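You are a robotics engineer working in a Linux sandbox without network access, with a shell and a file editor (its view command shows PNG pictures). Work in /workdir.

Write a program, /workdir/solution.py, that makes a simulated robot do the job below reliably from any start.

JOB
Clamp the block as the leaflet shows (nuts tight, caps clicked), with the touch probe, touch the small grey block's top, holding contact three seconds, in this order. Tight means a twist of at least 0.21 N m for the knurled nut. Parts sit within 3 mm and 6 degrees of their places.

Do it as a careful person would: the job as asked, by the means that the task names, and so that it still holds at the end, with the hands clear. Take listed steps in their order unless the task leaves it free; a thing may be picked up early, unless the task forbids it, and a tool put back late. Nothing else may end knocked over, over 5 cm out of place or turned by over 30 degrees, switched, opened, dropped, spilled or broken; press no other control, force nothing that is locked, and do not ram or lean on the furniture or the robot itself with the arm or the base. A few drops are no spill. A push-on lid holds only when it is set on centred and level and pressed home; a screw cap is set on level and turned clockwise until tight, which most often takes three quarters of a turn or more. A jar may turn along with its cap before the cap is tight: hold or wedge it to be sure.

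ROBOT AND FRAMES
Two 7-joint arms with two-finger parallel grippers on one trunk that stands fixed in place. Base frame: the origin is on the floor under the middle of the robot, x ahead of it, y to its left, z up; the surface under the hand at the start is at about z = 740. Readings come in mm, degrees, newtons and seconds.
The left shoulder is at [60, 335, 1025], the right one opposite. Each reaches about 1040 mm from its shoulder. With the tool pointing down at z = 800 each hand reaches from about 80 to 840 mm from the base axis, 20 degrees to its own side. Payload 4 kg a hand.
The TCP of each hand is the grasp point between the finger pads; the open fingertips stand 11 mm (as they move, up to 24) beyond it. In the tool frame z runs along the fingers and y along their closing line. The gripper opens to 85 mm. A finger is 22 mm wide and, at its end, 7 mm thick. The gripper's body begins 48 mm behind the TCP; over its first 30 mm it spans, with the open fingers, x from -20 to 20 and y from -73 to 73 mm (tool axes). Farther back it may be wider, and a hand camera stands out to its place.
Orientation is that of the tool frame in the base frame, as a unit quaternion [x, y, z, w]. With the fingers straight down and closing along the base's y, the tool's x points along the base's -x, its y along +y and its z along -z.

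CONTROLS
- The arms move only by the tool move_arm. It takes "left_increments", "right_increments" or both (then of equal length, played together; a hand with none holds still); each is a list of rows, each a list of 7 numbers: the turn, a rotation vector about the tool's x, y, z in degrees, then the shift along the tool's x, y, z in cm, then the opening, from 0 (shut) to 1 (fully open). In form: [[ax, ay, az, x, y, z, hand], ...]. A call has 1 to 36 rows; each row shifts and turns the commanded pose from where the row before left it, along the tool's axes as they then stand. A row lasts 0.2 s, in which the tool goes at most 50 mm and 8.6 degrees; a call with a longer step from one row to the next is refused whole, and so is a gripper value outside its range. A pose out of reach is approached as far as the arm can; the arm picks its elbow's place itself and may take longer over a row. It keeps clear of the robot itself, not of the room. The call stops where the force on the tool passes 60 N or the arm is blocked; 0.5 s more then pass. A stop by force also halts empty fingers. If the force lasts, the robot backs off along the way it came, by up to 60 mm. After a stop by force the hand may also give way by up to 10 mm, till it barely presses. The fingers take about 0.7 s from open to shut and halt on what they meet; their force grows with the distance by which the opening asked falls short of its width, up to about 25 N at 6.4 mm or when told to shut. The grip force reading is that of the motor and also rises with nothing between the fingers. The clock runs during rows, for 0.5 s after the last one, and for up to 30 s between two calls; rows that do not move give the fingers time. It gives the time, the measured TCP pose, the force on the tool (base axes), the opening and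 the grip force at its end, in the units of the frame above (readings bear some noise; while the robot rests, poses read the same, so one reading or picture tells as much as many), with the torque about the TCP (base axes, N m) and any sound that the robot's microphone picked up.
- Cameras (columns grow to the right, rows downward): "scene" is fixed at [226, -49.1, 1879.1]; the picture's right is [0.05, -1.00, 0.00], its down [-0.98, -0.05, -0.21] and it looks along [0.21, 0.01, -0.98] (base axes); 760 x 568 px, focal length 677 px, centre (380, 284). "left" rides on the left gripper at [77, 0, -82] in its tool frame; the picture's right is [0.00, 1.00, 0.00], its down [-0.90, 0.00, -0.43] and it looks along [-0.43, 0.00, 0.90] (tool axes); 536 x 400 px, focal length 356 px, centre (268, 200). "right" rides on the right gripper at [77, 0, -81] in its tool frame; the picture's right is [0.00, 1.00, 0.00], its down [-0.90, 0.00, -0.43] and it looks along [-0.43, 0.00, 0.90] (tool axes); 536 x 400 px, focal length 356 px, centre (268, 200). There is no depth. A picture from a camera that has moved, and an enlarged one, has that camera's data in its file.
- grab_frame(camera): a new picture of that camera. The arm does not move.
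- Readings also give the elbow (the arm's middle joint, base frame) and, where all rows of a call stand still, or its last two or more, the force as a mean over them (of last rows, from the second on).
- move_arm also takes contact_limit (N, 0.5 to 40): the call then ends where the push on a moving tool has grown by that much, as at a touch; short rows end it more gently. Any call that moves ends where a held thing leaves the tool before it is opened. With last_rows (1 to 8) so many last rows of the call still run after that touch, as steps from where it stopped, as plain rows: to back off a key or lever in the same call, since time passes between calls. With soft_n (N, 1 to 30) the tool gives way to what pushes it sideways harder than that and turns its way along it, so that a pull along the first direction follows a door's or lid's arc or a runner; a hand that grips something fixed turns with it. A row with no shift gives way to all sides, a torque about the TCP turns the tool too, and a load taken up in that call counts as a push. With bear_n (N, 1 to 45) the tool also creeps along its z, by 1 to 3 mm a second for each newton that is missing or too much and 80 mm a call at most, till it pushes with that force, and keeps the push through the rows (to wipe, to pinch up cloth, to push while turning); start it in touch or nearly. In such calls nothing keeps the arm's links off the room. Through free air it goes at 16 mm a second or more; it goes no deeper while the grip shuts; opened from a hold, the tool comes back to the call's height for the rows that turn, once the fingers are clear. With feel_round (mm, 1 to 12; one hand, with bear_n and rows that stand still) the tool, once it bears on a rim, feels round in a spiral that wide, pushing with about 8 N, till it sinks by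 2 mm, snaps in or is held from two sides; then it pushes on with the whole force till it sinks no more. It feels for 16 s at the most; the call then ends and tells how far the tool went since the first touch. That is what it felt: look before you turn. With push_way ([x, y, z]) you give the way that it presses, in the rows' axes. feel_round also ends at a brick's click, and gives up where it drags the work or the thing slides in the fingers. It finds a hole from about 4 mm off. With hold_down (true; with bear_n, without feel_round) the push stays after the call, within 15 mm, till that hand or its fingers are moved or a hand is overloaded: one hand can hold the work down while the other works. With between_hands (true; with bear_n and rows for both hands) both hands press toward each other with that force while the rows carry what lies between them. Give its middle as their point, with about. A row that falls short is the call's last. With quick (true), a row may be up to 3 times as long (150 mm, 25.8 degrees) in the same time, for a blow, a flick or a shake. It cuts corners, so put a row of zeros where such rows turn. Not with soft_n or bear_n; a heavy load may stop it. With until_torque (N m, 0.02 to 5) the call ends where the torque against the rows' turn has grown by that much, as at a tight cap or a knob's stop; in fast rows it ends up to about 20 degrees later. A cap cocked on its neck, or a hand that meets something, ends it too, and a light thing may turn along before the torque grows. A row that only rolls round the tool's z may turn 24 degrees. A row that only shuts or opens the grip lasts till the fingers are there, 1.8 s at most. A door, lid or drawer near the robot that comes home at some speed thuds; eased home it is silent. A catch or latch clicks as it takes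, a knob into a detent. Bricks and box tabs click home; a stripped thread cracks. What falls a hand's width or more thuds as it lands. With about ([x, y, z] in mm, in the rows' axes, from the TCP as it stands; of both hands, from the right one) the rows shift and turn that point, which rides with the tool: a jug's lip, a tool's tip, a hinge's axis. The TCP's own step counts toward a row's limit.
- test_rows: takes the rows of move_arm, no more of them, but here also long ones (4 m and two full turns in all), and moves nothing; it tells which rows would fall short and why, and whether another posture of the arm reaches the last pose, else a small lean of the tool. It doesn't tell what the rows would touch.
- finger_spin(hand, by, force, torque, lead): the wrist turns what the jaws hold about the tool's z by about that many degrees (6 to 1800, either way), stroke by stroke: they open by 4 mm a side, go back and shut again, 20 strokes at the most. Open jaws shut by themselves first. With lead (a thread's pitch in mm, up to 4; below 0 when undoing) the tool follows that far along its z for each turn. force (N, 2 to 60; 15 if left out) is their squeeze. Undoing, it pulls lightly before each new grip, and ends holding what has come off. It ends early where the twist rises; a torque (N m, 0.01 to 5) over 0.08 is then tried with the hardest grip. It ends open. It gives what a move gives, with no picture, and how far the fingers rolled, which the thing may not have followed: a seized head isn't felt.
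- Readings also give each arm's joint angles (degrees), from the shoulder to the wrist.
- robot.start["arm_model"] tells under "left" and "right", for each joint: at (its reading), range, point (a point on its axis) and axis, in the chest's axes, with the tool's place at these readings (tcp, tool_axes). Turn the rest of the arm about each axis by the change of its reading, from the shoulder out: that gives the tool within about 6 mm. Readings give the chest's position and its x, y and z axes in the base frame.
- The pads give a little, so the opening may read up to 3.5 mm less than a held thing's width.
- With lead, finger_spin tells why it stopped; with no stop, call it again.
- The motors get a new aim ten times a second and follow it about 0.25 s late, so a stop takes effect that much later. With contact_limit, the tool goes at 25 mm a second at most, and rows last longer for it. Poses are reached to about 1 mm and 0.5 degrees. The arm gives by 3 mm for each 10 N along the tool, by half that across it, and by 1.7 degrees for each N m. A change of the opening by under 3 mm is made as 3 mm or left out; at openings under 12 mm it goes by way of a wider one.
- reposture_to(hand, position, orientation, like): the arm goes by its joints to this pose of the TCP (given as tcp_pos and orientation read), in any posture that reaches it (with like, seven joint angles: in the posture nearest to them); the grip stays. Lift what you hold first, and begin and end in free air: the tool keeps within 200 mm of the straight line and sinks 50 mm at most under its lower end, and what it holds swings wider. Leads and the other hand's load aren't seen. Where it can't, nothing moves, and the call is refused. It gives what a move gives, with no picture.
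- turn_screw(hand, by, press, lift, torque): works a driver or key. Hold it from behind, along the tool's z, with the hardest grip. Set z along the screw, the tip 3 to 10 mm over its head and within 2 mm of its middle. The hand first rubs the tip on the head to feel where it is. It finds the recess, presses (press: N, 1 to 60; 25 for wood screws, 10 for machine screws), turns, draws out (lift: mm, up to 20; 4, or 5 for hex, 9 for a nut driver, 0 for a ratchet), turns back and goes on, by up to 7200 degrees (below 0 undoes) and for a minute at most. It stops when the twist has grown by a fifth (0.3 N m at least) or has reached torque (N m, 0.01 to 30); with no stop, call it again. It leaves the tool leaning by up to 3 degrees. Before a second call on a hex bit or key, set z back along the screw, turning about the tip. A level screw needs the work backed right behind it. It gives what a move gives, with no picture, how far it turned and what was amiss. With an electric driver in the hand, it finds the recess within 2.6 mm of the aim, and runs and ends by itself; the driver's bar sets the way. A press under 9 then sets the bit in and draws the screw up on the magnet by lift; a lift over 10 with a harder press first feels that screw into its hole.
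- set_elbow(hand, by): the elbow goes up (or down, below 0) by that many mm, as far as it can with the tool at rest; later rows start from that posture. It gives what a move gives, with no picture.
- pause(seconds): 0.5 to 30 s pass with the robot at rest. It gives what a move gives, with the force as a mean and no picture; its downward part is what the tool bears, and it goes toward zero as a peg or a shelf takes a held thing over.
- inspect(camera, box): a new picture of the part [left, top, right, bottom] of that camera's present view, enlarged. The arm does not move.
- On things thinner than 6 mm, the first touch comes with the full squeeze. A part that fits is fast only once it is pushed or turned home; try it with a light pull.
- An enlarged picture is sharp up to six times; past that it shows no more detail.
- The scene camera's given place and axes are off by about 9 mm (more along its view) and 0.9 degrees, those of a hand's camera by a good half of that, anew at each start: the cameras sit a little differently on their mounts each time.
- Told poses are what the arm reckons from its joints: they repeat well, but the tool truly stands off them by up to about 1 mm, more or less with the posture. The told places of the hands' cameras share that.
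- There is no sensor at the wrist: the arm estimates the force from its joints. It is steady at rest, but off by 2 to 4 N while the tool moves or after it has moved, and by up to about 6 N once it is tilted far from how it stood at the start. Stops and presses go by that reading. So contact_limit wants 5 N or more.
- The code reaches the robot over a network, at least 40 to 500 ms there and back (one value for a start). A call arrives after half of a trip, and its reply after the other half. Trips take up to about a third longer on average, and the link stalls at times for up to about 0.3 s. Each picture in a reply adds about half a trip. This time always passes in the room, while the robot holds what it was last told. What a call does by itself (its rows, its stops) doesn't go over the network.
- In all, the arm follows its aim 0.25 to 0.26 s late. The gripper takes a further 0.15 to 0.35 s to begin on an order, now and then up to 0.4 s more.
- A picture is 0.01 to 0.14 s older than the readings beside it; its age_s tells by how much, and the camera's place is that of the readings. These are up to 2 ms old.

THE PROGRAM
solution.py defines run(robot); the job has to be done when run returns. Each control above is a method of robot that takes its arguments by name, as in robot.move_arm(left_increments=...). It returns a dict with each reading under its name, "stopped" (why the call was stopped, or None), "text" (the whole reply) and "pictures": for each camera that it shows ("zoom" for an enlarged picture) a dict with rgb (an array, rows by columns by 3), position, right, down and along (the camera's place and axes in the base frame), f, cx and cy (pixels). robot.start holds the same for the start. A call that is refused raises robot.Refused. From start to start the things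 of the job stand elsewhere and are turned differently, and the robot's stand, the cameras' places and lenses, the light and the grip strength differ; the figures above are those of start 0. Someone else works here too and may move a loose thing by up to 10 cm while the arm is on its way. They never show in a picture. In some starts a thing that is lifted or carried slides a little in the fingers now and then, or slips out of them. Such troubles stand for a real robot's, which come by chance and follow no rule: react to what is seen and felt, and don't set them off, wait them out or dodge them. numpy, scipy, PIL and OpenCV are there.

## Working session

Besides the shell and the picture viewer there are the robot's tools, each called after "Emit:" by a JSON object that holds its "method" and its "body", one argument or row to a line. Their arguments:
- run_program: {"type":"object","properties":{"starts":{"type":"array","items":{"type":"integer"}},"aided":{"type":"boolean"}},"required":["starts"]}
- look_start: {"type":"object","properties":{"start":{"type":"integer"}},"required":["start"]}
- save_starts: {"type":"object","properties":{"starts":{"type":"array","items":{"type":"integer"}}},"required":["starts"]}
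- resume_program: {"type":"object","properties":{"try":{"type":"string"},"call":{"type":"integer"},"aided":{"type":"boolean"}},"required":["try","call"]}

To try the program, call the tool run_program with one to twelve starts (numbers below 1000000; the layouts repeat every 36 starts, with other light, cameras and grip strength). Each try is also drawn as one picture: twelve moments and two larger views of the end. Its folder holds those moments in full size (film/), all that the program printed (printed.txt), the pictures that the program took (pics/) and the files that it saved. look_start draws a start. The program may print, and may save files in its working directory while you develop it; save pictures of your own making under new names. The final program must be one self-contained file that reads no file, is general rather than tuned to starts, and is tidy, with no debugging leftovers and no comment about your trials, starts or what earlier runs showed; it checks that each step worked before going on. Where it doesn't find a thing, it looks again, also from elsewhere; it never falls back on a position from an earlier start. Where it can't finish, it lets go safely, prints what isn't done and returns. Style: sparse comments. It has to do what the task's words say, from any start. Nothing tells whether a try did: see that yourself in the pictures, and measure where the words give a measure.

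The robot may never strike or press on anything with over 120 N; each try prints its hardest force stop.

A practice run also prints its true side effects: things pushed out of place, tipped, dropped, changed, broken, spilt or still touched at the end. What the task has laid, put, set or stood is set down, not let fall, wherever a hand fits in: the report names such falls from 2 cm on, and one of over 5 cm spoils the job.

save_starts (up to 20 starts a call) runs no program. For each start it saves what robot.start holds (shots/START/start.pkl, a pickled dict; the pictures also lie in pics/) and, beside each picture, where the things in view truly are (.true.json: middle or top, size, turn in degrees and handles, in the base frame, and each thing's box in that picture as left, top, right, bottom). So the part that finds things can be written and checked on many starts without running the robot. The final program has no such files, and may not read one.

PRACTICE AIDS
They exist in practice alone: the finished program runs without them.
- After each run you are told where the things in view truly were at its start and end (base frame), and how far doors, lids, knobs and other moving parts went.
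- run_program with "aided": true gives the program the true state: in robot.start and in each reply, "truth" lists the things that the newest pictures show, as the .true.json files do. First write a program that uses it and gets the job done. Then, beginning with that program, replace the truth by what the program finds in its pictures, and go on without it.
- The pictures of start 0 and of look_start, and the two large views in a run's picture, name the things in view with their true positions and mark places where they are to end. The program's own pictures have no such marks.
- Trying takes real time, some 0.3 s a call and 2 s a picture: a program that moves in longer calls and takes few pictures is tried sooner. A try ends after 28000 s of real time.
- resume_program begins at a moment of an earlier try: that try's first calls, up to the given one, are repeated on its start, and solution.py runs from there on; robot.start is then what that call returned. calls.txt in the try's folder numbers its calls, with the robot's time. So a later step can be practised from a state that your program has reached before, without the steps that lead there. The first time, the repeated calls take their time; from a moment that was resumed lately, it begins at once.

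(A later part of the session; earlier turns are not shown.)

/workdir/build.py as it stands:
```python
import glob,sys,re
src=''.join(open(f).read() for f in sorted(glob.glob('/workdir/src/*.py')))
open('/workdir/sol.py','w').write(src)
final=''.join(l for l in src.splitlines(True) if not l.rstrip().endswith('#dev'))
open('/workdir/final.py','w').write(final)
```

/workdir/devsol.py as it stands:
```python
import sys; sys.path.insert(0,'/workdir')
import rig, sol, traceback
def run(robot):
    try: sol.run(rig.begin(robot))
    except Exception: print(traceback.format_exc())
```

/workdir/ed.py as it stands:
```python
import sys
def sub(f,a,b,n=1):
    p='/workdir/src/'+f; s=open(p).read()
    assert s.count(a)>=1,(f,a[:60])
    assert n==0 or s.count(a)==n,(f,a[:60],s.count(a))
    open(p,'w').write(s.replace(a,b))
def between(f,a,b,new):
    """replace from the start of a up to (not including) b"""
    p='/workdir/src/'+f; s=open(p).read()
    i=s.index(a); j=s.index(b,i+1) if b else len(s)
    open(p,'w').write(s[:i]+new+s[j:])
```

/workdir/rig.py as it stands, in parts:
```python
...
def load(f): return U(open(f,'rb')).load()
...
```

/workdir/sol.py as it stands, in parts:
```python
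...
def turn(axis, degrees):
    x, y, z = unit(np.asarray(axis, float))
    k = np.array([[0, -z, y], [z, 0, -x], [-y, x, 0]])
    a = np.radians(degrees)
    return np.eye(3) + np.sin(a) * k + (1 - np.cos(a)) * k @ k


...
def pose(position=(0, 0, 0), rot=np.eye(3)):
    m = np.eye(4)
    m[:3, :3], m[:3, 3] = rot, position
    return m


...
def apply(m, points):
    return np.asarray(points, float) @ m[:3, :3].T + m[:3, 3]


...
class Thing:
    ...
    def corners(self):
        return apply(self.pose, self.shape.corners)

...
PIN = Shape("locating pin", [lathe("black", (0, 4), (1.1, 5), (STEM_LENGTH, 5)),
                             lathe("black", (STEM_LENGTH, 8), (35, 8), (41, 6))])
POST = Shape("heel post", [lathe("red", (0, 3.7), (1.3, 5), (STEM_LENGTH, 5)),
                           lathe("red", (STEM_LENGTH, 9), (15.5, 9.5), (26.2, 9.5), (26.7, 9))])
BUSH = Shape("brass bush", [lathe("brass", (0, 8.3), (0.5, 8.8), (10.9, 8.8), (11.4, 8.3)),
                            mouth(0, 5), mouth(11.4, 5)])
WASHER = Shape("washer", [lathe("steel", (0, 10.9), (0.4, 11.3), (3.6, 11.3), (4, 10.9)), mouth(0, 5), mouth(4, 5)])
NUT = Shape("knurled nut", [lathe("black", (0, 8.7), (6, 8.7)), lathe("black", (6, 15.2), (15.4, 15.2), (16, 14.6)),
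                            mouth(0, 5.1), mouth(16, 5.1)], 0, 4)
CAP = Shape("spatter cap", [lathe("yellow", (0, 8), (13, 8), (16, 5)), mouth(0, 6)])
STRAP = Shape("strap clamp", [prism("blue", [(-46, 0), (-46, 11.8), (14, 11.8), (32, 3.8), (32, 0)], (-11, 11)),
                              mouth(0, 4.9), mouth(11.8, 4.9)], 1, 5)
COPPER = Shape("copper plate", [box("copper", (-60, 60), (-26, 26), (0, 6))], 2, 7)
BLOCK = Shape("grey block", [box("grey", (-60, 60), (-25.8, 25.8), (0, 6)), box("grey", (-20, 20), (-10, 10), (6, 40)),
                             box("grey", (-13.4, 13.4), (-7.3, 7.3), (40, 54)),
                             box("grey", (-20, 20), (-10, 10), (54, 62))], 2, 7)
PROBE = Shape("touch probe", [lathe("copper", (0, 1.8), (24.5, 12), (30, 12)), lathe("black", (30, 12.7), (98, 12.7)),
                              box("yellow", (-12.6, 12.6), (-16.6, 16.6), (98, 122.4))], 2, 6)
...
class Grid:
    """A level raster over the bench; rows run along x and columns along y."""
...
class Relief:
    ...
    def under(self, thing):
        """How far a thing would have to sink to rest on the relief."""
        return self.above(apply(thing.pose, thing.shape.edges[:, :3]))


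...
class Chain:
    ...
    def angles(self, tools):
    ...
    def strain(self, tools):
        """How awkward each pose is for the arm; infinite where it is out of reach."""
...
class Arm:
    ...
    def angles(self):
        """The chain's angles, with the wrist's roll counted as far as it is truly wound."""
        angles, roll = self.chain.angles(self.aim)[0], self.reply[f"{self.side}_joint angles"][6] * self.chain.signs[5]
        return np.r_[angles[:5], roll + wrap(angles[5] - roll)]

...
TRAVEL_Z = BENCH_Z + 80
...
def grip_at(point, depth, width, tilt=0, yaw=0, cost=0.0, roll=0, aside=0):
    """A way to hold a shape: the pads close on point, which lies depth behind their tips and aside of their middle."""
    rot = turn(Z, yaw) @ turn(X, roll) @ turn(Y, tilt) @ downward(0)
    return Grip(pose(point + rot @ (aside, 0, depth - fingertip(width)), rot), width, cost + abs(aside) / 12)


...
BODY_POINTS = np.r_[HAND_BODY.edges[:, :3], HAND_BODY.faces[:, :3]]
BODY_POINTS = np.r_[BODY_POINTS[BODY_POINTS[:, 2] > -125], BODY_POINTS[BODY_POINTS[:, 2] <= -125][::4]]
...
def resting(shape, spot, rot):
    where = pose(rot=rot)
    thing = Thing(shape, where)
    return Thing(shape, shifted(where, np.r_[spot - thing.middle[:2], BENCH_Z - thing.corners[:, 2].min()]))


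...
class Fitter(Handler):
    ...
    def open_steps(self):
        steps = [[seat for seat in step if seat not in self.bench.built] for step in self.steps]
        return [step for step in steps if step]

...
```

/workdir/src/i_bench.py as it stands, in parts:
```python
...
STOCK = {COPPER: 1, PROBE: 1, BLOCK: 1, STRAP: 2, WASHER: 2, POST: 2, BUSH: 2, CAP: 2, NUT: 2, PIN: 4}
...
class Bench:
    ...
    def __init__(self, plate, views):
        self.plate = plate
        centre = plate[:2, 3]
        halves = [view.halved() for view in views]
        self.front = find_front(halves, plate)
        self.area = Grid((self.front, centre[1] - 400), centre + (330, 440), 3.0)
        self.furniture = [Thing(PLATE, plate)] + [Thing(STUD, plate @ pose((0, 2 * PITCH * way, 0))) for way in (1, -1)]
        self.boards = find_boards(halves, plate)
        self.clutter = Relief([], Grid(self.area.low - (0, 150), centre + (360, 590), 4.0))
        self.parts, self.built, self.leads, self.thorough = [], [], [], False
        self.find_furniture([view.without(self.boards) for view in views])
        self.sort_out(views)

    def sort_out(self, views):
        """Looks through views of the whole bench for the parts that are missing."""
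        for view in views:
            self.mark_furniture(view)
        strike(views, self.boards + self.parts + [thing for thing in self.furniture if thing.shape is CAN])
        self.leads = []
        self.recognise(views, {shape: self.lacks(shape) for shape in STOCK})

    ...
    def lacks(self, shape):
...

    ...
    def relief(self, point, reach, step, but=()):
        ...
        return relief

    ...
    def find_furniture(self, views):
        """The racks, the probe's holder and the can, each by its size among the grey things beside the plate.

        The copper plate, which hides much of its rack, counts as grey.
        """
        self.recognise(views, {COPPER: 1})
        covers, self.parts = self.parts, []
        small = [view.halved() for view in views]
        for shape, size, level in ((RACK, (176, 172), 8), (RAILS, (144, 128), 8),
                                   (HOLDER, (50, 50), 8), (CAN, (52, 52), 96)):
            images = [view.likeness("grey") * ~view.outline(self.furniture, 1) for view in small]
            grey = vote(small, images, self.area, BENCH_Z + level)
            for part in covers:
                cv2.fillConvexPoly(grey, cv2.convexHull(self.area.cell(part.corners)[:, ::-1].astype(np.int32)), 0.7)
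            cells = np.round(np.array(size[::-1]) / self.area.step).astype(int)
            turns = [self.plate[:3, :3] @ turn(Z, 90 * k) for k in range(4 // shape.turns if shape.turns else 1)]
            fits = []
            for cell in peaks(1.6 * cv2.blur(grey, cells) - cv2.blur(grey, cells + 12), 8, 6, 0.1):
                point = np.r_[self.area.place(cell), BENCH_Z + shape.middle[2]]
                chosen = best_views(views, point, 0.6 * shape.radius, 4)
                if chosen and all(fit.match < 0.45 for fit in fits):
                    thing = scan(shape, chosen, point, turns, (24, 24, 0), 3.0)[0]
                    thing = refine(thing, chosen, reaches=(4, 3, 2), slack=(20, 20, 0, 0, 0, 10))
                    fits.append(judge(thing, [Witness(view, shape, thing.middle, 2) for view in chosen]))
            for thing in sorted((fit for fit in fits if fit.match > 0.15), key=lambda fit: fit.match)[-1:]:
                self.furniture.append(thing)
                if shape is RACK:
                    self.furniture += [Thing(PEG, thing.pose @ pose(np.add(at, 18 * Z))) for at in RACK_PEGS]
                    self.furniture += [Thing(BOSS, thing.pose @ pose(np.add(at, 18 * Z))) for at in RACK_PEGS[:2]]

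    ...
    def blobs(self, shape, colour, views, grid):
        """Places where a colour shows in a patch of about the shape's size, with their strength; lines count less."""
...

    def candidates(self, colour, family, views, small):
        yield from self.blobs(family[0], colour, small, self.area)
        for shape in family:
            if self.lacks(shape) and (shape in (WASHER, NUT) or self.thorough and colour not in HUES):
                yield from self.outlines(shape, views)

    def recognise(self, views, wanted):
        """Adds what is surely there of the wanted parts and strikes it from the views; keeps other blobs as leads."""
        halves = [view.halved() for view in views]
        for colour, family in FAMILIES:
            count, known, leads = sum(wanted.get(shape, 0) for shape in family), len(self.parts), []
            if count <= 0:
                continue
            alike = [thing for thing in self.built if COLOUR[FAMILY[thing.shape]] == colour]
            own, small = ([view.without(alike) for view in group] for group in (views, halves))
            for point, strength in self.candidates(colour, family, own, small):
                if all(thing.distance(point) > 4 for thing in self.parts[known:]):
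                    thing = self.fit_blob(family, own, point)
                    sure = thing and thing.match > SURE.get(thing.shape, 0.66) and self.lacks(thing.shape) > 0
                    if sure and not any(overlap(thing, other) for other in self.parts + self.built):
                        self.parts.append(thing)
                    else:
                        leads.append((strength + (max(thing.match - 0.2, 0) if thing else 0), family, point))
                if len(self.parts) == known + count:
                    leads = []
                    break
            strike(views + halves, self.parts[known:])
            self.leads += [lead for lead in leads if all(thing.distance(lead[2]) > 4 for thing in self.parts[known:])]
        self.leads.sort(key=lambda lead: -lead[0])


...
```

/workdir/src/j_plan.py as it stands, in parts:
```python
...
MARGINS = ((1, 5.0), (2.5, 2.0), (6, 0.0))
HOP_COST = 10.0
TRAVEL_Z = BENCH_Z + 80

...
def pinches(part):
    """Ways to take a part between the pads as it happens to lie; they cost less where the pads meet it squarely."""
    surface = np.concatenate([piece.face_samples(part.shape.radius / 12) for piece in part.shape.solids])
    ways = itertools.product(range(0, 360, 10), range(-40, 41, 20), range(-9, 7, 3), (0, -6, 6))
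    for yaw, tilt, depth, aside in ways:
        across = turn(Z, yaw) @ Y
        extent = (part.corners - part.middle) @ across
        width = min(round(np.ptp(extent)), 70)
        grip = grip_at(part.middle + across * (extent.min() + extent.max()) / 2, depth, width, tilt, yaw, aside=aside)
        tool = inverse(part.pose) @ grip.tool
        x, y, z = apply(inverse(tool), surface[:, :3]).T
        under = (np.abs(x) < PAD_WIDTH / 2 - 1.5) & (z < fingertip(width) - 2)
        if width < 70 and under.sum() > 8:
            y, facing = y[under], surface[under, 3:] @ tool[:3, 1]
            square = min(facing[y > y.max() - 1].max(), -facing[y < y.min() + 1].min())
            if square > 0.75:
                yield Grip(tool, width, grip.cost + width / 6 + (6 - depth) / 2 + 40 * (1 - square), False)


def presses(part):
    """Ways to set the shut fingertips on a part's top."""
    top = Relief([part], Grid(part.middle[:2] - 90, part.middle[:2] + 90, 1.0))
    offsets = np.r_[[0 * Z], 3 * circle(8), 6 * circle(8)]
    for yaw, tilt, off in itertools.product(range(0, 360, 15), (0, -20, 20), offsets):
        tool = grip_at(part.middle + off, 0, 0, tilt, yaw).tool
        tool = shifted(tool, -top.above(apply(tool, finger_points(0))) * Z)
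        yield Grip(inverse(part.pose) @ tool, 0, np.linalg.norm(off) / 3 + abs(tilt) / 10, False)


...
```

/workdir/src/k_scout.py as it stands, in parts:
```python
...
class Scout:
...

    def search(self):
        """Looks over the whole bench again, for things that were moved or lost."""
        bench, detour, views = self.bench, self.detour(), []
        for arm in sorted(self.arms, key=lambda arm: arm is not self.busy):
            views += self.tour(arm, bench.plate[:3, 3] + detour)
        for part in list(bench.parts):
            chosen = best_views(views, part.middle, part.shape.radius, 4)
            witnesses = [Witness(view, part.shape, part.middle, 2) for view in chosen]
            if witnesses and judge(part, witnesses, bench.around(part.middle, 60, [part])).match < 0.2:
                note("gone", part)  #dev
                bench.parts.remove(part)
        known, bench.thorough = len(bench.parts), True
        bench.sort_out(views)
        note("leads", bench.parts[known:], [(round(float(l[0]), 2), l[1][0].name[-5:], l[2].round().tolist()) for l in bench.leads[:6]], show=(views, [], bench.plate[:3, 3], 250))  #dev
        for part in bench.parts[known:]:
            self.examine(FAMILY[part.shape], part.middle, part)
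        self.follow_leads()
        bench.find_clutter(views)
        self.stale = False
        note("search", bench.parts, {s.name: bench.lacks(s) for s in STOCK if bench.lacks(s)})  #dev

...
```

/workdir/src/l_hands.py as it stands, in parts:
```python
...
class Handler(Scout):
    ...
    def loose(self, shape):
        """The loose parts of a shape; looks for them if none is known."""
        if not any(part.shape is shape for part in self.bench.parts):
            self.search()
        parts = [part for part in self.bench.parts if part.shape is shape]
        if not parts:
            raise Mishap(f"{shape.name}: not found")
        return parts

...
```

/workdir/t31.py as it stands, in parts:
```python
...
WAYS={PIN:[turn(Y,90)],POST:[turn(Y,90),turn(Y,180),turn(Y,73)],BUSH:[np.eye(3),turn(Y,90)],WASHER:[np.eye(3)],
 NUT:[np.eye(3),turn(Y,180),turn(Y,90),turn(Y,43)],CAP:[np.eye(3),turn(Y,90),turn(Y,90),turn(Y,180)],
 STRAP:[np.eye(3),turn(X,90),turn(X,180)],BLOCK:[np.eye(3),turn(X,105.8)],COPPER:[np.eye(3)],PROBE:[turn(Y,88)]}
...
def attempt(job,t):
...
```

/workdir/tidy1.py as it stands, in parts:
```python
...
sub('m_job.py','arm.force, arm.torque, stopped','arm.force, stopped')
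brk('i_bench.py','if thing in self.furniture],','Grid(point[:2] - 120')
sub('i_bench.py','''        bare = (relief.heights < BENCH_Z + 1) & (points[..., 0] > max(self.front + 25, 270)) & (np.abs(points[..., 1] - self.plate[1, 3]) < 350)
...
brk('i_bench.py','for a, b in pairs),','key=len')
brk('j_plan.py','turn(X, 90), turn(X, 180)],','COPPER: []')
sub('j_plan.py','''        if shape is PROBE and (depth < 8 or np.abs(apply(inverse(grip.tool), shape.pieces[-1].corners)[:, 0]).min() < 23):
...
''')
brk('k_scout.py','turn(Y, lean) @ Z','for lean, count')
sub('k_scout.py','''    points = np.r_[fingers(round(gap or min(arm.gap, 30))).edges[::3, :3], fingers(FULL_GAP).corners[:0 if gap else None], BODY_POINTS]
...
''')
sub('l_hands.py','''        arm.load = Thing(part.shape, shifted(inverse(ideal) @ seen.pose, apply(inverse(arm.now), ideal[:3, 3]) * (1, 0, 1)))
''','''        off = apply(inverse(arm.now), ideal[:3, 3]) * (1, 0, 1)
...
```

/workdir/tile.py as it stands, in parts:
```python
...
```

```bash
cd /workdir && for r in 015_start0 016_start9 017_start42; do echo == $r; grep -E "MISHAP|Not done" runs/$r/log.txt | cut -c1-120 | head -6; done; cat src/c_view.py | head -220
```

```text
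== 015_start0
257 414/630/71 MISHAP the right arm was stopped: stopped in row 7 (right hand): the held thing left the tool; the comman
393 597/887/80 MISHAP heel post: the fingers did not close on it 
497 734/1055/88 MISHAP heel post: not found 
549 803/1149/92 MISHAP heel post: not found 
601 873/1240/95 MISHAP heel post: not found 
653 942/1328/99 MISHAP heel post: not found 
== 016_start9
96 192/341/25 MISHAP locating pin: slipped out of the hand  
348 614/1185/47 MISHAP grey block: slipped out of the hand  
420 739/1416/54 MISHAP reposture_to was refused: it found no way there; nothing moved  
560 982/1850/67 MISHAP reposture_to was refused: it found no way there; nothing moved  
630 1105/2072/75 MISHAP grey block: not found  
683 1194/2235/79 MISHAP reposture_to was refused: it found no way there; nothing moved  
== 017_start42
196 352/794/70 MISHAP locating pin: the fingers did not close on it  
269 510/1250/198 MISHAP locating pin: slipped out of the hand  
356 686/1646/329 MISHAP locating pin: the fingers did not close on it  
496 978/2283/591 MISHAP locating pin: not found  
566 1126/2513/703 MISHAP locating pin: not found  
636 1281/2762/807 MISHAP locating pin: not found  


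# ---------------------------------------------------------------- pictures

HUES = {"red": (6, 18, 0.3), "copper": (44, 16, 0.22), "gold": (77, 15, 0.25), "blue": (232, 35, 0.2)}
SHADED = {"yellow": "gold", "brass": "gold", "steel": "pale", "grey": "pale"}


def ramp(values, low, high):
    return np.clip((values - low) / (high - low), 0, 1)


def mat_tone(rgb):
    """The logarithm of the green mat's colour in a picture, which sets white balance and exposure."""
    tone = np.log(cv2.blur(np.asarray(rgb, np.float32), (7, 7)) + 4).reshape(-1, 3)
    green = tone[:, 1] - (tone[:, 0] + tone[:, 2]) / 2
    likely = tone[(green > 0.06) & (green < 0.2) & (tone[:, 0] - tone[:, 1] < -0.02) & (tone[:, 1] > 4)]
    return np.median(likely if len(likely) else tone, 0)


class View:
    """A picture with its camera; fix (on the mount) and shift (in the room) correct the told camera.

    free is 0 where the picture shows the hand or a thing that is already known, and plain is 1 where it shows
    the furniture.
    """

    def __init__(self, picture, fix=np.eye(4), shift=np.zeros(3), mat=None):
        self.rgb = np.ascontiguousarray(picture["rgb"], np.uint8)
        axes = np.array([picture["right"], picture["down"], picture["along"]], float).T
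        u, _, vt = np.linalg.svd(axes)
        self.told = pose(picture["position"], u @ vt)
        self.f = float(picture["f"])
        self.centre = np.array([picture["cx"], picture["cy"]], float) - 0.5
        self.size = np.array(self.rgb.shape[1::-1])
        self.free = np.ones(self.rgb.shape[:2], np.float32)
        self.plain = np.zeros(self.rgb.shape[:2], np.float32)
        self.softness = 0.7 if self.f < 500 else 1.0
        self.mat = mat
        self.correct(fix, shift)

    def correct(self, fix, shift=np.zeros(3)):
        self.pose = shifted(self.told @ fix, shift)
        self.eye = self.pose[:3, 3]

    def resampled(self, factor, corner, size):
        move = np.array([[factor, 0, -corner[0]], [0, factor, -corner[1]]])
        rgb = self.rgb if factor > 0.8 else cv2.GaussianBlur(self.rgb, (0, 0), 0.4 / factor)
        right, down, along = self.pose[:3, :3].T
        cx, cy = self.centre * factor - corner + 0.5
        part = View(dict(rgb=cv2.warpAffine(rgb, move, size, borderMode=cv2.BORDER_REPLICATE), position=self.eye,
                         right=right, down=down, along=along, f=self.f * factor, cx=cx, cy=cy), mat=self.mat)
        part.free, part.plain = (cv2.warpAffine(mask, move, size) for mask in (self.free, self.plain))
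        part.softness = max(0.7, self.softness * factor)
        return part

    def without(self, things):
        """The view with some more things struck from it."""
        view = copy.copy(self)
        view.free = self.free * ~self.outline(things, 1)
        return view

    def halved(self):
        return self.resampled(0.5, np.zeros(2), self.size // 2)

    def around(self, point, radius, scale=np.inf):
        """The part of the picture round a point, with at most scale pixels to the mm."""
        factor = min(1.0, scale / self.scale(point))
        half = 1.25 * radius * self.scale(point) * factor + 5
        low = np.floor(np.clip(self.project(point) * factor - half, -4, self.size * factor - 4))
        high = np.ceil(np.clip(self.project(point) * factor + half, low + 8, self.size * factor + 4))
        return self.resampled(factor, low, (high - low).astype(int))

    def project(self, points):
        local = (np.asarray(points, float) - self.eye) @ self.pose[:3, :3]
        return self.centre + self.f * local[..., :2] / np.maximum(local[..., 2:], 1.0)

    def ray(self, pixels):
        flat = (np.asarray(pixels, float) - self.centre) / self.f
        return np.concatenate([flat, np.ones_like(flat[..., :1])], -1) @ self.pose[:3, :3].T

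    def at_height(self, pixels, z):
        rays = self.ray(pixels)
        return self.eye + rays * (z - self.eye[2]) / rays[..., 2:]

    def behind(self, x):
        """A mask of where the picture shows the bench's plane beyond x."""
        return self.at_height(np.indices(self.size).T, BENCH_Z)[..., 0] > x

    def scale(self, points):
        return self.f / np.maximum((points - self.eye) @ self.pose[:3, 2], 1.0)

    def sample(self, pixels, image):
        grid = np.asarray(pixels, np.float32)
        if grid.size == 0:
            return np.zeros(grid.shape[:-1] + image.shape[2:], np.float32)
        values = cv2.remap(image, grid if grid.ndim == 3 else grid.reshape(1, -1, 2), None, cv2.INTER_LINEAR)
        return values.reshape(grid.shape[:-1] + image.shape[2:])

    def shows(self, pixels):
        return self.sample(pixels, self.free) > 0.99

    def level(self, image, grid, z):
        """An image laid out on a grid at height z."""
        axes = np.c_[Y * grid.step, X * grid.step, np.r_[grid.low, z] - self.eye]
        lens = np.array([[self.f, 0, self.centre[0]], [0, self.f, self.centre[1]], [0, 0, 1]])
        return cv2.warpPerspective(image, lens @ self.pose[:3, :3].T @ axes, grid.shape[::-1],
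                                   flags=cv2.INTER_LINEAR | cv2.WARP_INVERSE_MAP)

    def outline(self, things, grow=0):
        """A mask of the things' silhouettes."""
        mask = np.zeros(self.free.shape, np.uint8)
        for thing in things:
            for piece in thing.shape.solids:
                corners = apply(thing.pose, piece.corners)
                if self.scale(corners).min() < self.f / 5:
                    pixels = np.clip(self.project(corners), -3000, 3000)
                    cv2.fillConvexPoly(mask, cv2.convexHull(np.round(pixels * 8).astype(np.int32)), 1, shift=3)
        return cv2.dilate(mask, disc(grow).astype(np.uint8)) > 0

    @cached_property
    def light(self):
        return cv2.transform(self.rgb.astype(np.float32), np.full((1, 3), 1 / 3))

    @cached_property
    def contrast(self):
        """Lightness and two hues, weighted so that a step in any of them counts alike."""
        mix = np.array([[1 / 3, 1 / 3, 1 / 3], [1, -1, 0], [0, -1, 1]], np.float32)
        return cv2.transform(cv2.GaussianBlur(cv2.log(self.rgb + np.float32(25)), (0, 0), 0.6), mix)

    def edge_ways(self, blur):
        """Cosine and sine of twice each pixel's edge direction, near 0 where there is no edge."""
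        dx, dy = (cv2.Sobel(self.contrast, -1, *order, scale=1 / 8) for order in ((1, 0), (0, 1)))
        xx, yy, xy = (cv2.GaussianBlur(cv2.transform(a * b, np.ones((1, 3))), (0, 0), blur)
                      for a, b in ((dx, dx), (dy, dy), (dx, dy)))
        return np.array([xx - yy, 2 * xy]) / (xx + yy + 0.05 ** 2)

    @cached_property
    def tones(self):
        """Lightness against the mat; redness, yellowness and vividness against neutral grey; hue; greenness."""
        logs = cv2.split(cv2.log(cv2.GaussianBlur(self.rgb + np.float32(4), (0, 0), 0.7)))
        r, g, b = (channel - float(mat) for channel, mat in zip(logs, self.mat))
        red, yellow = r - g - 0.11, g - b + 0.10
        vivid, hue = cv2.cartToPolar(red, yellow, angleInDegrees=True)
        return (r + g + b) / 3, red, yellow, vivid, hue, ramp(yellow - red, 0.05, 0.15) * ramp(red, 0.0, -0.05)

    def likeness(self, colour):
        """How well each pixel fits a named colour, from 0 to 1."""
        light, red, yellow, vivid, hue, green = self.tones
        if colour in HUES:
            middle, width, least = HUES[colour]
            return ramp(np.abs(wrap(hue - middle)), 1.3 * width, 0.6 * width) * ramp(vivid, 0.7 * least, 1.2 * least)
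        if colour in ("brass", "yellow"):
            pure = ramp(vivid + 0.55 * light, 0.68, 0.92)
            return self.likeness("gold") * (0.35 + 0.65 * (pure if colour == "yellow" else 1 - pure))
        pale = ramp(vivid, 0.3, 0.2)
        if colour == "pale":
            return pale * (1 - 0.6 * green)
        if colour == "black":
            return ramp(vivid, 0.45, 0.3) * np.maximum(ramp(light, -0.75, -1.15), (1 - green) * ramp(light, -0.1, -0.3))
        if colour == "grey":
            return pale * np.maximum((1 - green) * ramp(light, 0.45, 0.25), ramp(light, -0.6, -0.9))
        if colour == "steel":
            return pale * (1 - green) * ramp(light, -0.45, 0.1)
        if colour == "paper":
            return pale * ramp(yellow, 0.02, 0.06) * ramp(red, -0.04, 0.0) * ramp(light, -0.1, 0.05)
        wood = ramp(np.abs(hue - 56), 16, 10) * ramp(vivid, 0.25, 0.35) * ramp(light, 0.4, 0.2)
        return np.maximum(green * ramp(vivid, 0.35, 0.25) * ramp(light, -1.0, -0.7), wood)

    def evidence(self, colour):
        """From 1 where a thing of this colour shows to -1 where none can be."""
        return (self.likeness(colour) * (2 - self.plain * (colour in ("black", "grey"))) - 1) * self.free


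def strike(views, things, grow=1):
    for view in views:
        view.free[view.outline(things, grow)] = 0


def disc(radius):
    n = int(np.ceil(radius))
    y, x = np.mgrid[-n:n + 1, -n:n + 1]
    return (np.hypot(x, y) <= radius).astype(np.float32)


class Grid:
    """A level raster over the bench; rows run along x and columns along y."""

    def __init__(self, low, high, step):
        self.low, self.step = np.array(low, float), step
        self.shape = tuple(np.ceil((np.array(high) - self.low) / step).astype(int))

    def points(self, z):
        cells = np.stack(np.indices(self.shape), -1)
        return np.concatenate([self.low + cells * self.step, np.full(self.shape + (1,), z)], -1)

    def cell(self, xy):
        return (np.asarray(xy)[..., :2] - self.low) / self.step

    def place(self, cell):
        return self.low + np.asarray(cell) * self.step
```

```bash
cd /workdir && cat t31.py; ls runs/023_start240/*.pkl | head -3; cat > t40.py <<'EOF'
import rig,sol,sys
from sol import *
job,_=rig.load('runs/023_start240/c475.pkl')
print(job.bench.plate[:3,3],job.bench.front,[ (b.pose[:3,3].round(),b.shape.pieces[0].corners.max(0).round()) for b in job.bench.boards])
a=job.arms[0]; print(a.chain.upper,a.chain.fore,a.chain.hand)
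for tilt in (0,20,30,40,50,55,60,65):
    best=0
    for x in range(700,1100,5):
        t=grip_at(np.array([x,335,748.]),3,20,tilt).tool
        if t[0,2]<0: t=grip_at(np.array([x,335,748.]),3,20,-tilt).tool
        r=t.copy(); r[2,3]=TRAVEL_Z+45
        if max(a.chain.strain(t)[0],a.chain.strain(r)[0])<np.inf: best=x; ang=a.chain.angles(t)[0].round()
    print(tilt,best,ang, apply(t,BODY_POINTS)[:,2].min().round())
EOF
python3 t40.py
```

```text
"""kinematic Monte Carlo of the planner: a part lies anywhere"""
from rig import *
import glob,rig
seed=int(sys.argv[1]); N=int(sys.argv[2]); only=sys.argv[3:]
sol.note=lambda *a,**k:None
WAYS={PIN:[turn(Y,90)],POST:[turn(Y,90),turn(Y,180),turn(Y,73)],BUSH:[np.eye(3),turn(Y,90)],WASHER:[np.eye(3)],
 NUT:[np.eye(3),turn(Y,180),turn(Y,90),turn(Y,43)],CAP:[np.eye(3),turn(Y,90),turn(Y,90),turn(Y,180)],
 STRAP:[np.eye(3),turn(X,90),turn(X,180)],BLOCK:[np.eye(3),turn(X,105.8)],COPPER:[np.eye(3)],PROBE:[turn(Y,88)]}
class Sim(Fitter):
    def move(s,hop):
        s.log.append(repr(hop)+('' if hop.grip.firm else ' PINCH' if hop.grip.width else ' DRAG')); s.bench.parts.remove(hop.start); s.bench.parts.append(Thing(hop.start.shape,goal(hop))); s.busy=hop.arm
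    def pick(s,hop): s.log.append(repr(hop)); s.bench.parts.remove(hop.start); s.done=True; raise Mishap('done')
    def examine(s,*a): pass
    def strap_is_straight(s,n): return True
def case(k):
    rng=np.random.default_rng(k)
    shapes=[s for s in WAYS if not only or any(o in s.name for o in only)]
    shape=shapes[k%len(shapes)]
    run=rng.choice(['021_start20','021_start82','021_start88','021_start89'])
    cs=sorted(glob.glob(f'runs/{run}/c*.pkl'),key=lambda f:int(f.split('/c')[-1][:-4]))
    order=[PIN]*4+[BUSH]*2+[COPPER,BLOCK]+[POST]*2+[STRAP]*2+[WASHER]*2+[NUT]*2+[CAP]*2+[PROBE]
    job,_=load(cs[rng.choice([i for i,s in enumerate(order) if s is shape])]); job.__class__=Sim; job.log=[]; job.done=False; B=job.bench
    ps=[p for p in B.parts if p.shape is shape]
    if not ps or (shape is not PROBE and job.open_steps()[0][0].shape is not shape): return None
    B.parts=[p for p in B.parts if p.shape is not shape or p is not ps[0]]
    for p in ps[1:]: p.__class__=Other
    for _ in range(300):
        u=rng.random(); u=u*u; at=ps[0].middle[:2]*u+B.plate[:2,3]*(1-u)+rng.normal(0,45,2)
        rot=turn(Z,rng.random()*360)@WAYS[shape][rng.integers(len(WAYS[shape]))]
        t=resting(shape,at,rot); rel=B.relief(t.middle,260,1.0); t=t.moved(-rel.under(t)*Z)
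        if rng.random()<0.6:
            d=turn(Z,rng.random()*360)@X
            for i in range(200):
                n=t.moved(d*0.7); un=rel.under(n)
                if un<-0.3: break
                t=n.moved(-un*Z) if un>3 else n
        if abs(rel.under(t))>0.3: continue
        low=t.corners[:,2].min(); foot=t.corners[t.corners[:,2]<low+0.6]
        if np.ptp(np.r_[rel.at(foot),low])<1 and t.middle[0]>B.front+20 and t.middle[0]<B.plate[0,3]+170: break
    else: return None
    B.parts.append(t); return job,t,run
class Other(Thing): pass
def attempt(job,t):
    shape=t.shape
    job.loose=lambda sh:[p for p in job.bench.parts if p.shape is sh and not isinstance(p,Other)]
    try:
        for i in range(7):
            job.probe() if shape is PROBE else job.build()
        return 'LOOP'
    except Mishap as m: return 'ok' if job.done else 'FAIL '+str(m)
if __name__=='__main__':
  for k in range(seed,seed+N):
    c=case(k)
    if not c: continue
    job,t,run=c; t0=time.process_time(); r=attempt(job,t)
    print(k,r,len(job.log),'%.0fs'%(time.process_time()-t0),t,(t.middle-job.bench.plate[:3,3]).round(),run,'PINCH'*any('PINCH' in l for l in job.log),flush=True)
    if r!='ok' or len(job.log)>3:
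        for l in job.log: print('      ',l)
runs/023_start240/c118.pkl
runs/023_start240/c138.pkl
runs/023_start240/c158.pkl
[644.51 -18.97 758.  ] 299.5148682994088 [(array([ 784., -585.,  740.]), array([216.,  94., 270.])), (array([848.,  -6., 740.]), array([216., 222., 270.])), (array([876., 579., 740.]), array([216.,  70., 270.]))]
420.8309280459315 314.41488514381757 309.5018255196567
0 775 [-0. 74. 27.  0. 79. -0.] 816.0
20 890 [-0. 76. 26.  0. 58. -0.] 805.0
30 945 [-0. 79. 25.  0. 47. -0.] 797.0
40 1000 [-0. 84. 18.  0. 38. -0.] 787.0
50 1040 [-0. 88. 16.  0. 26. -0.] 770.0
55 1055 [-0. 90. 16.  0. 19. -0.] 760.0
60 0 [-0. 90. 16.  0. 19. -0.] 750.0
65 0 [-0. 90. 16.  0. 19. -0.] 740.0
```

```bash
cd /workdir && cp -r src bak/src_0930 && cat > e1.py <<'EOF'
from ed import *
sub('i_bench.py','''        self.area = Grid((self.front, centre[1] - 400), centre + (330, 440), 3.0)
''','''        self.area = Grid((self.front, centre[1] - 400), centre + (330, 440), 3.0)
        self.wide_area = Grid((self.front, centre[1] - 580), centre + (440, 620), 3.0)
''')
sub('i_bench.py','Grid(self.area.low - (0, 150), centre + (360, 590), 4.0))','Grid(self.wide_area.low - (0, 60), centre + (480, 680), 4.0))')
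sub('i_bench.py','''        self.sort_out(views)

    def sort_out(self, views):
        """Looks through views of the whole bench for the parts that are missing."""''','''        self.sort_out(views, self.area)

    def sort_out(self, views, area):
        """Looks through views of the whole bench for the parts that are missing."""''')
sub('i_bench.py','self.recognise(views, {shape: self.lacks(shape) for shape in STOCK})','self.recognise(views, area, {shape: self.lacks(shape) for shape in STOCK})')
sub('i_bench.py','self.recognise(views, {COPPER: 1})','self.recognise(views, self.area, {COPPER: 1})')
sub('i_bench.py','''    def candidates(self, colour, family, views, small):
        yield from self.blobs(family[0], colour, small, self.area)''','''    def candidates(self, colour, family, views, small, area):
        yield from self.blobs(family[0], colour, small, area)''')
sub('i_bench.py','def recognise(self, views, wanted):','def recognise(self, views, area, wanted):')
sub('i_bench.py','self.candidates(colour, family, own, small):','self.candidates(colour, family, own, small, area):')
sub('k_scout.py','''    def search(self):
        """Looks over the whole bench again, for things that were moved or lost."""''','''    def search(self, wide=False):
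        """Looks over the bench again for things that were moved or lost; if wide, also where they may have rolled."""''')
sub('k_scout.py','bench.sort_out(views)','bench.sort_out(views, bench.wide_area if wide else bench.area)')
sub('l_hands.py','''        if not any(part.shape is shape for part in self.bench.parts):
            self.search()
        parts =''','''        for wide in (False, True):
            if not any(part.shape is shape for part in self.bench.parts):
                self.search(wide)
        parts =''')
EOF
python3 e1.py; python3 build.py; python3 lint.py; cat > t41.py <<'EOF'
"""planner Monte Carlo: a round part lies far out"""
from t31 import *
import t31
def far(k):
    rng=np.random.default_rng(k)
    shapes=[PIN,POST,BUSH,WASHER,NUT,CAP]; shape=shapes[k%6]
    run=rng.choice(['021_start20','021_start82','021_start88','021_start89','023_start240','023_start201'])
    cs=sorted(glob.glob(f'runs/{run}/c*.pkl'),key=lambda f:int(f.split('/c')[-1][:-4]))
    order=[PIN]*4+[BUSH]*2+[COPPER,BLOCK]+[POST]*2+[STRAP]*2+[WASHER]*2+[NUT]*2+[CAP]*2+[PROBE]
    job,_=load(cs[rng.choice([i for i,s in enumerate(order) if s is shape])]); job.__class__=Sim; job.log=[]; job.done=False; B=job.bench
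    ps=[p for p in B.parts if p.shape is shape]
    if not ps or job.open_steps()[0][0].shape is not shape: return None
    B.parts=[p for p in B.parts if p is not ps[0]]
    for p in ps[1:]: p.__class__=Other
    for _ in range(900):
        at=B.plate[:2,3]+(rng.uniform(150,420),rng.uniform(-380,520))
        rot=turn(Z,rng.random()*360)@WAYS[shape][rng.integers(len(WAYS[shape]))]
        t=resting(shape,at,rot); rel=B.relief(t.middle,60,1.0)
        if abs(rel.under(t))<0.3 and (at[0]>B.plate[0,3]+230 or rng.random()<0.15) and not any(abs(at[1]-b.pose[1,3])<b.shape.pieces[0].corners[:,1].max() and at[0]>b.pose[0,3] for b in B.boards): break
    else: return None
    B.parts.append(t); return job,t,run
for k in range(seed,seed+N):
    c=far(k)
    if not c: continue
    job,t,run=c; t0=time.process_time(); r=attempt(job,t)
    print(k,r,len(job.log),'%.0fs'%(time.process_time()-t0),t,(t.middle-job.bench.plate[:3,3]).round()[:2],run,'PINCH'*any('PINCH' in l for l in job.log),'DRAG'*any('DRAG' in l for l in job.log),flush=True)
EOF
(timeout 500 python3 t41.py 0 40 > o1.txt 2>&1 &) ; timeout 500 python3 t41.py 40 40 > o2.txt 2>&1; sleep 20; cat o1.txt o2.txt | cut -c1-150
```

```text
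2538 lines; >120: 0 max 120
[]
0 ok 1 1s <pin [965.0, 523.7, 748.0] t90 h-141 m1.00> [370. 441.] 023_start201  
1 FAIL heel post: no grip fits 0 9s <post [952.1, -120.9, 749.5] t90 h-18 m1.00> [ 407. -250.] 021_start88  
2 ok 2 5s <bush [826.1, 435.0, 745.7] t0 h0 m1.00> [231. 353.] 023_start201  
3 ok 2 2s <washer [858.5, 322.2, 742.0] t0 h0 m1.00> [214. 341.] 023_start240  
4 ok 3 4s <nut [932.6, 479.6, 748.0] t180 h29 m1.00> [288. 499.] 023_start240  
5 ok 2 2s <cap [1057.5, 408.9, 748.0] t0 h0 m1.00> [413. 428.] 023_start240  
6 ok 2 5s <pin [918.8, 456.1, 748.0] t90 h17 m1.00> [373. 327.] 021_start88  
7 ok 2 9s <post [987.7, 400.3, 749.5] t90 h81 m1.00> [392. 318.] 023_start201 PINCH 
8 ok 3 22s <bush [835.1, -64.7, 748.8] t90 h102 m1.00> [191. -46.] 023_start240 PINCH 
9 ok 2 1s <washer [888.8, 573.2, 742.0] t0 h0 m1.00> [343. 444.] 021_start88  
10 ok 3 3s <nut [850.6, 346.6, 751.8] t42 h53 m1.00> [206. 366.] 023_start240  
11 ok 2 2s <cap [946.6, -237.2, 748.0] t0 h0 m1.00> [ 401. -317.] 021_start20  
12 FAIL locating pin: no grip fits 0 7s <pin [1050.7, -228.5, 748.0] t90 h64 m1.00> [ 406. -210.] 021_start89  
13 ok 2 10s <post [976.4, 432.1, 749.5] t90 h94 m1.00> [381. 350.] 023_start201 PINCH 
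14 ok 2 5s <bush [793.5, 331.9, 745.7] t0 h0 m1.00> [247. 252.] 021_start20  
15 FAIL washer: no grip fits 0 3s <washer [956.5, 461.6, 742.0] t0 h0 m1.00> [361. 379.] 023_start201  
16 ok 2 2s <nut [911.4, -314.2, 748.0] t0 h0 m1.00> [ 266. -295.] 021_start89  
17 ok 2 2s <cap [1019.2, -365.9, 748.0] t0 h0 m1.00> [ 375. -347.] 023_start240  
18 ok 2 6s <pin [830.1, 364.8, 748.0] t90 h-33 m1.00> [235. 283.] 023_start201  
19 FAIL heel post: no grip fits 0 9s <post [989.0, 304.0, 749.5] t90 h-166 m1.00> [344. 323.] 021_start89  
20 ok 3 31s <bush [866.6, 278.4, 748.8] t90 h97 m1.00> [271. 196.] 023_start201  
21 FAIL washer: no grip fits 0 3s <washer [964.2, 581.8, 742.0] t0 h0 m1.00> [320. 503.] 021_start82  
22 ok 3 3s <nut [1024.4, 354.3, 748.0] t180 h18 m1.00> [380. 373.] 023_start240  
23 ok 2 2s <cap [869.2, -184.8, 748.0] t0 h0 m1.00> [ 323. -264.] 021_start20  
24 ok 2 6s <pin [703.8, 472.0, 748.0] t90 h-143 m1.00> [158. 343.] 021_start88  
25 FAIL heel post: no grip fits 0 9s <post [1062.6, 309.4, 749.5] t90 h43 m1.00> [418. 328.] 021_start89  
26 ok 3 20s <bush [893.5, 273.1, 748.8] t90 h60 m1.00> [298. 191.] 023_start201 PINCH 
27 ok 2 2s <washer [780.7, -191.5, 742.0] t0 h0 m1.00> [ 235. -271.] 021_start20  
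28 FAIL knurled nut: no grip fits 0 4s <nut [1034.0, 290.3, 748.0] t0 h0 m1.00> [389. 309.] 021_start89  
29 ok 2 3s <cap [751.1, 56.7, 748.0] t0 h0 m1.00> [156. -26.] 023_start201  
30 ok 1 1s <pin [811.9, -217.5, 748.0] t90 h-146 m1.00> [ 266. -297.] 021_start20  
31 ok 2 8s <post [813.3, 206.6, 753.4] t180 h170 m1.00> [168. 225.] 021_start89  
32 FAIL brass bush: no grip fits 0 5s <bush [1008.0, 572.4, 748.8] t90 h-118 m1.00> [413. 490.] 023_start201  
33 ok 2 1s <washer [899.0, 519.5, 742.0] t0 h0 m1.00> [303. 437.] 023_start201  
34 ok 3 3s <nut [908.9, 492.1, 748.0] t180 h-36 m1.00> [363. 413.] 021_start20  
35 ok 2 2s <cap [819.8, 541.0, 748.0] t0 h0 m1.00> [274. 462.] 021_start20  
36 ok 3 7s <pin [803.0, 553.8, 748.0] t90 h145 m1.00> [258. 424.] 021_start88  
37 ok 2 8s <post [874.7, -238.5, 749.5] t90 h-106 m1.00> [ 329. -318.] 021_start20  
38 ok 2 3s <bush [924.7, -179.4, 748.8] t90 h26 m1.00> [ 281. -258.] 021_start82  
39 ok 2 1s <washer [901.8, 414.4, 742.0] t0 h0 m1.00> [306. 332.] 023_start201  
40 ok 3 4s <nut [982.3, 448.9, 748.0] t180 h21 m1.00> [337. 468.] 021_start89  
41 ok 4 12s <cap [1002.4, -285.5, 748.0] t90 h-62 m1.00> [ 357. -267.] 021_start89 PINCH 
42 ok 1 1s <pin [814.5, 472.2, 748.0] t90 h-108 m1.00> [268. 393.] 021_start20  
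43 ok 2 10s <post [916.8, 460.9, 749.5] t90 h-38 m1.00> [272. 480.] 021_start89 PINCH 
44 FAIL brass bush: no grip fits 0 6s <bush [1026.0, -252.2, 745.7] t0 h0 m1.00> [ 381. -233.] 023_start240  
45 ok 2 2s <washer [888.2, 389.5, 742.0] t0 h0 m1.00> [293. 307.] 023_start201  
46 ok 2 1s <nut [997.2, 393.6, 755.2] t90 h179 m1.00> [352. 412.] 021_start89  
47 ok 3 10s <cap [845.6, 439.0, 748.0] t180 h-140 m1.00> [300. 360.] 021_start20  
48 ok 1 1s <pin [872.2, 476.3, 748.0] t90 h-147 m1.00> [326. 397.] 021_start20  
49 ok 2 8s <post [931.0, 311.8, 753.4] t180 h-56 m1.00> [385. 232.] 021_start20  
50 ok 2 3s <bush [969.2, -340.4, 745.7] t0 h0 m1.00> [ 325. -321.] 023_start240  
51 FAIL washer: no grip fits 0 3s <washer [941.0, 461.3, 742.0] t0 h0 m1.00> [395. 332.] 021_start88  
52 ok 2 2s <nut [811.3, 554.0, 748.0] t0 h0 m1.00> [216. 472.] 023_start201  
53 ok 2 2s <cap [974.5, 338.4, 748.0] t0 h0 m1.00> [330. 357.] 023_start240  
54 ok 5 11s <pin [933.9, -229.2, 748.0] t90 h-152 m1.00> [ 290. -308.] 021_start82  
55 ok 2 8s <post [948.8, 336.0, 753.4] t180 h-19 m1.00> [353. 254.] 023_start201  
56 ok 3 20s <bush [917.1, 555.0, 748.8] t90 h145 m1.00> [372. 426.] 021_start88  
57 ok 2 2s <washer [822.5, 456.6, 742.0] t0 h0 m1.00> [276. 377.] 021_start20  
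58 ok 2 2s <nut [937.2, 433.6, 755.2] t90 h-167 m1.00> [292. 453.] 021_start89  
59 FAIL spatter cap: no grip fits 0 4s <cap [1017.6, -293.7, 748.0] t90 h135 m1.00> [ 373. -275.] 023_start240  
60 ok 2 5s <pin [977.2, -282.4, 748.0] t90 h-155 m1.00> [ 333. -361.] 021_start82  
61 FAIL heel post: no grip fits 0 8s <post [964.7, 647.7, 753.4] t180 h-18 m1.00> [419. 518.] 021_start88  
62 ok 2 4s <bush [897.4, 452.0, 745.7] t0 h0 m1.00> [352. 323.] 021_start88  
63 ok 3 5s <washer [807.2, 639.9, 742.0] t0 h0 m1.00> [262. 511.] 021_start88  DRAG
64 ok 2 2s <nut [936.4, -339.7, 755.2] t90 h114 m1.00> [ 291. -321.] 021_start89  
65 FAIL spatter cap: no grip fits 0 4s <cap [954.4, -49.9, 748.0] t180 h15 m1.00> [ 311. -129.] 021_start82  
66 ok 2 6s <pin [873.0, 466.3, 748.0] t90 h37 m1.00> [278. 384.] 023_start201  
67 FAIL heel post: no grip fits 0 8s <post [1024.9, 472.6, 748.5] t73 h-101 m1.00> [380. 492.] 023_start240  
68 ok 3 18s <bush [882.5, -133.4, 748.8] t90 h-170 m1.00> [ 337. -263.] 021_start88 PINCH 
69 ok 2 1s <washer [838.3, 477.9, 742.0] t0 h0 m1.00> [292. 398.] 021_start20  
70 ok 3 3s <nut [988.7, -247.5, 748.0] t180 h7 m1.00> [ 344. -229.] 021_start89  
71 ok 2 2s <cap [887.9, 387.1, 748.0] t90 h-131 m1.00> [292. 305.] 023_start201  
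72 ok 1 2s <pin [839.5, 317.3, 748.0] t90 h162 m1.00> [244. 235.] 023_start201  
73 ok 2 7s <post [989.8, -327.7, 748.5] t73 h37 m1.00> [ 345. -309.] 023_start240  
74 ok 3 18s <bush [935.5, -297.3, 748.8] t90 h-90 m1.00> [ 292. -376.] 021_start82 PINCH 
75 FAIL washer: no grip fits 0 3s <washer [1047.0, 277.5, 742.0] t0 h0 m1.00> [402. 296.] 021_start89  
76 ok 2 3s <nut [994.8, 403.5, 751.8] t42 h141 m1.00> [350. 422.] 021_start89 PINCH 
77 ok 3 10s <cap [801.4, 420.6, 748.0] t90 h32 m1.00> [255. 341.] 021_start20  
78 ok 2 8s <pin [986.2, 382.9, 748.0] t90 h84 m1.00> [342. 402.] 023_start240 PINCH 
79 ok 1 0s <post [723.9, 258.6, 748.5] t73 h-175 m1.00> [178. 179.] 021_start20  
```

```bash
cd /workdir && cat > e1.py <<'EOF'
from ed import *
sub('j_plan.py','range(0, 360, 10), range(-40, 41, 20), range(-9, 7, 3), (0, -6, 6))','range(0, 360, 10), ODD_TILTS, range(-9, 7, 3), (0, -6, 6))')
sub('j_plan.py','range(0, 360, 15), (0, -20, 20), offsets)','range(0, 360, 15), ODD_TILTS, offsets)')
sub('j_plan.py','HOP_COST = 10.0\n','ODD_TILTS = (0, -20, 20, -40, 40, -51, 51)\nHOP_COST = 10.0\n')
EOF
python3 e1.py; python3 build.py; sed -i 's/^for k in range(seed,seed+N):/for k in (range(seed,seed+N) if N else map(int,only)):/' t41.py; (python3 t41.py 0 0 1 12 15 19 21 25 28 > o1.txt 2>&1 &) ; python3 t41.py 0 0 32 44 51 59 61 65 67 75 > o2.txt 2>&1; sleep 15; cat o1.txt o2.txt | cut -c1-150
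```

```text
1 ok 2 13s <post [952.1, -120.9, 749.5] t90 h-18 m1.00> [ 407. -250.] 021_start88 PINCH 
12 FAIL locating pin: no grip fits 0 11s <pin [1050.7, -228.5, 748.0] t90 h64 m1.00> [ 406. -210.] 021_start89  
15 ok 2 5s <washer [956.5, 461.6, 742.0] t0 h0 m1.00> [361. 379.] 023_start201 PINCH 
19 ok 2 12s <post [989.0, 304.0, 749.5] t90 h-166 m1.00> [344. 323.] 021_start89 PINCH 
21 ok 3 7s <washer [964.2, 581.8, 742.0] t0 h0 m1.00> [320. 503.] 021_start82 PINCH DRAG
25 FAIL heel post: no grip fits 0 10s <post [1062.6, 309.4, 749.5] t90 h43 m1.00> [418. 328.] 021_start89  
28 FAIL knurled nut: no grip fits 0 5s <nut [1034.0, 290.3, 748.0] t0 h0 m1.00> [389. 309.] 021_start89  
32 FAIL brass bush: no grip fits 0 9s <bush [1008.0, 572.4, 748.8] t90 h-118 m1.00> [413. 490.] 023_start201  
44 FAIL brass bush: no grip fits 0 7s <bush [1026.0, -252.2, 745.7] t0 h0 m1.00> [ 381. -233.] 023_start240  
51 ok 2 5s <washer [941.0, 461.3, 742.0] t0 h0 m1.00> [395. 332.] 021_start88 PINCH 
59 ok 4 17s <cap [1017.6, -293.7, 748.0] t90 h135 m1.00> [ 373. -275.] 023_start240 PINCH 
61 FAIL heel post: no grip fits 0 10s <post [964.7, 647.7, 753.4] t180 h-18 m1.00> [419. 518.] 021_start88  
65 FAIL spatter cap: no grip fits 0 6s <cap [954.4, -49.9, 748.0] t180 h15 m1.00> [ 311. -129.] 021_start82  
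67 FAIL heel post: no grip fits 0 9s <post [1024.9, 472.6, 748.5] t73 h-101 m1.00> [380. 492.] 023_start240  
75 FAIL washer: no grip fits 0 4s <washer [1047.0, 277.5, 742.0] t0 h0 m1.00> [402. 296.] 021_start89  
```

```bash
cd /workdir && python3 lint.py && cp devsol.py solution.py
```

```text
2539 lines; >120: 0 max 120
[]
```

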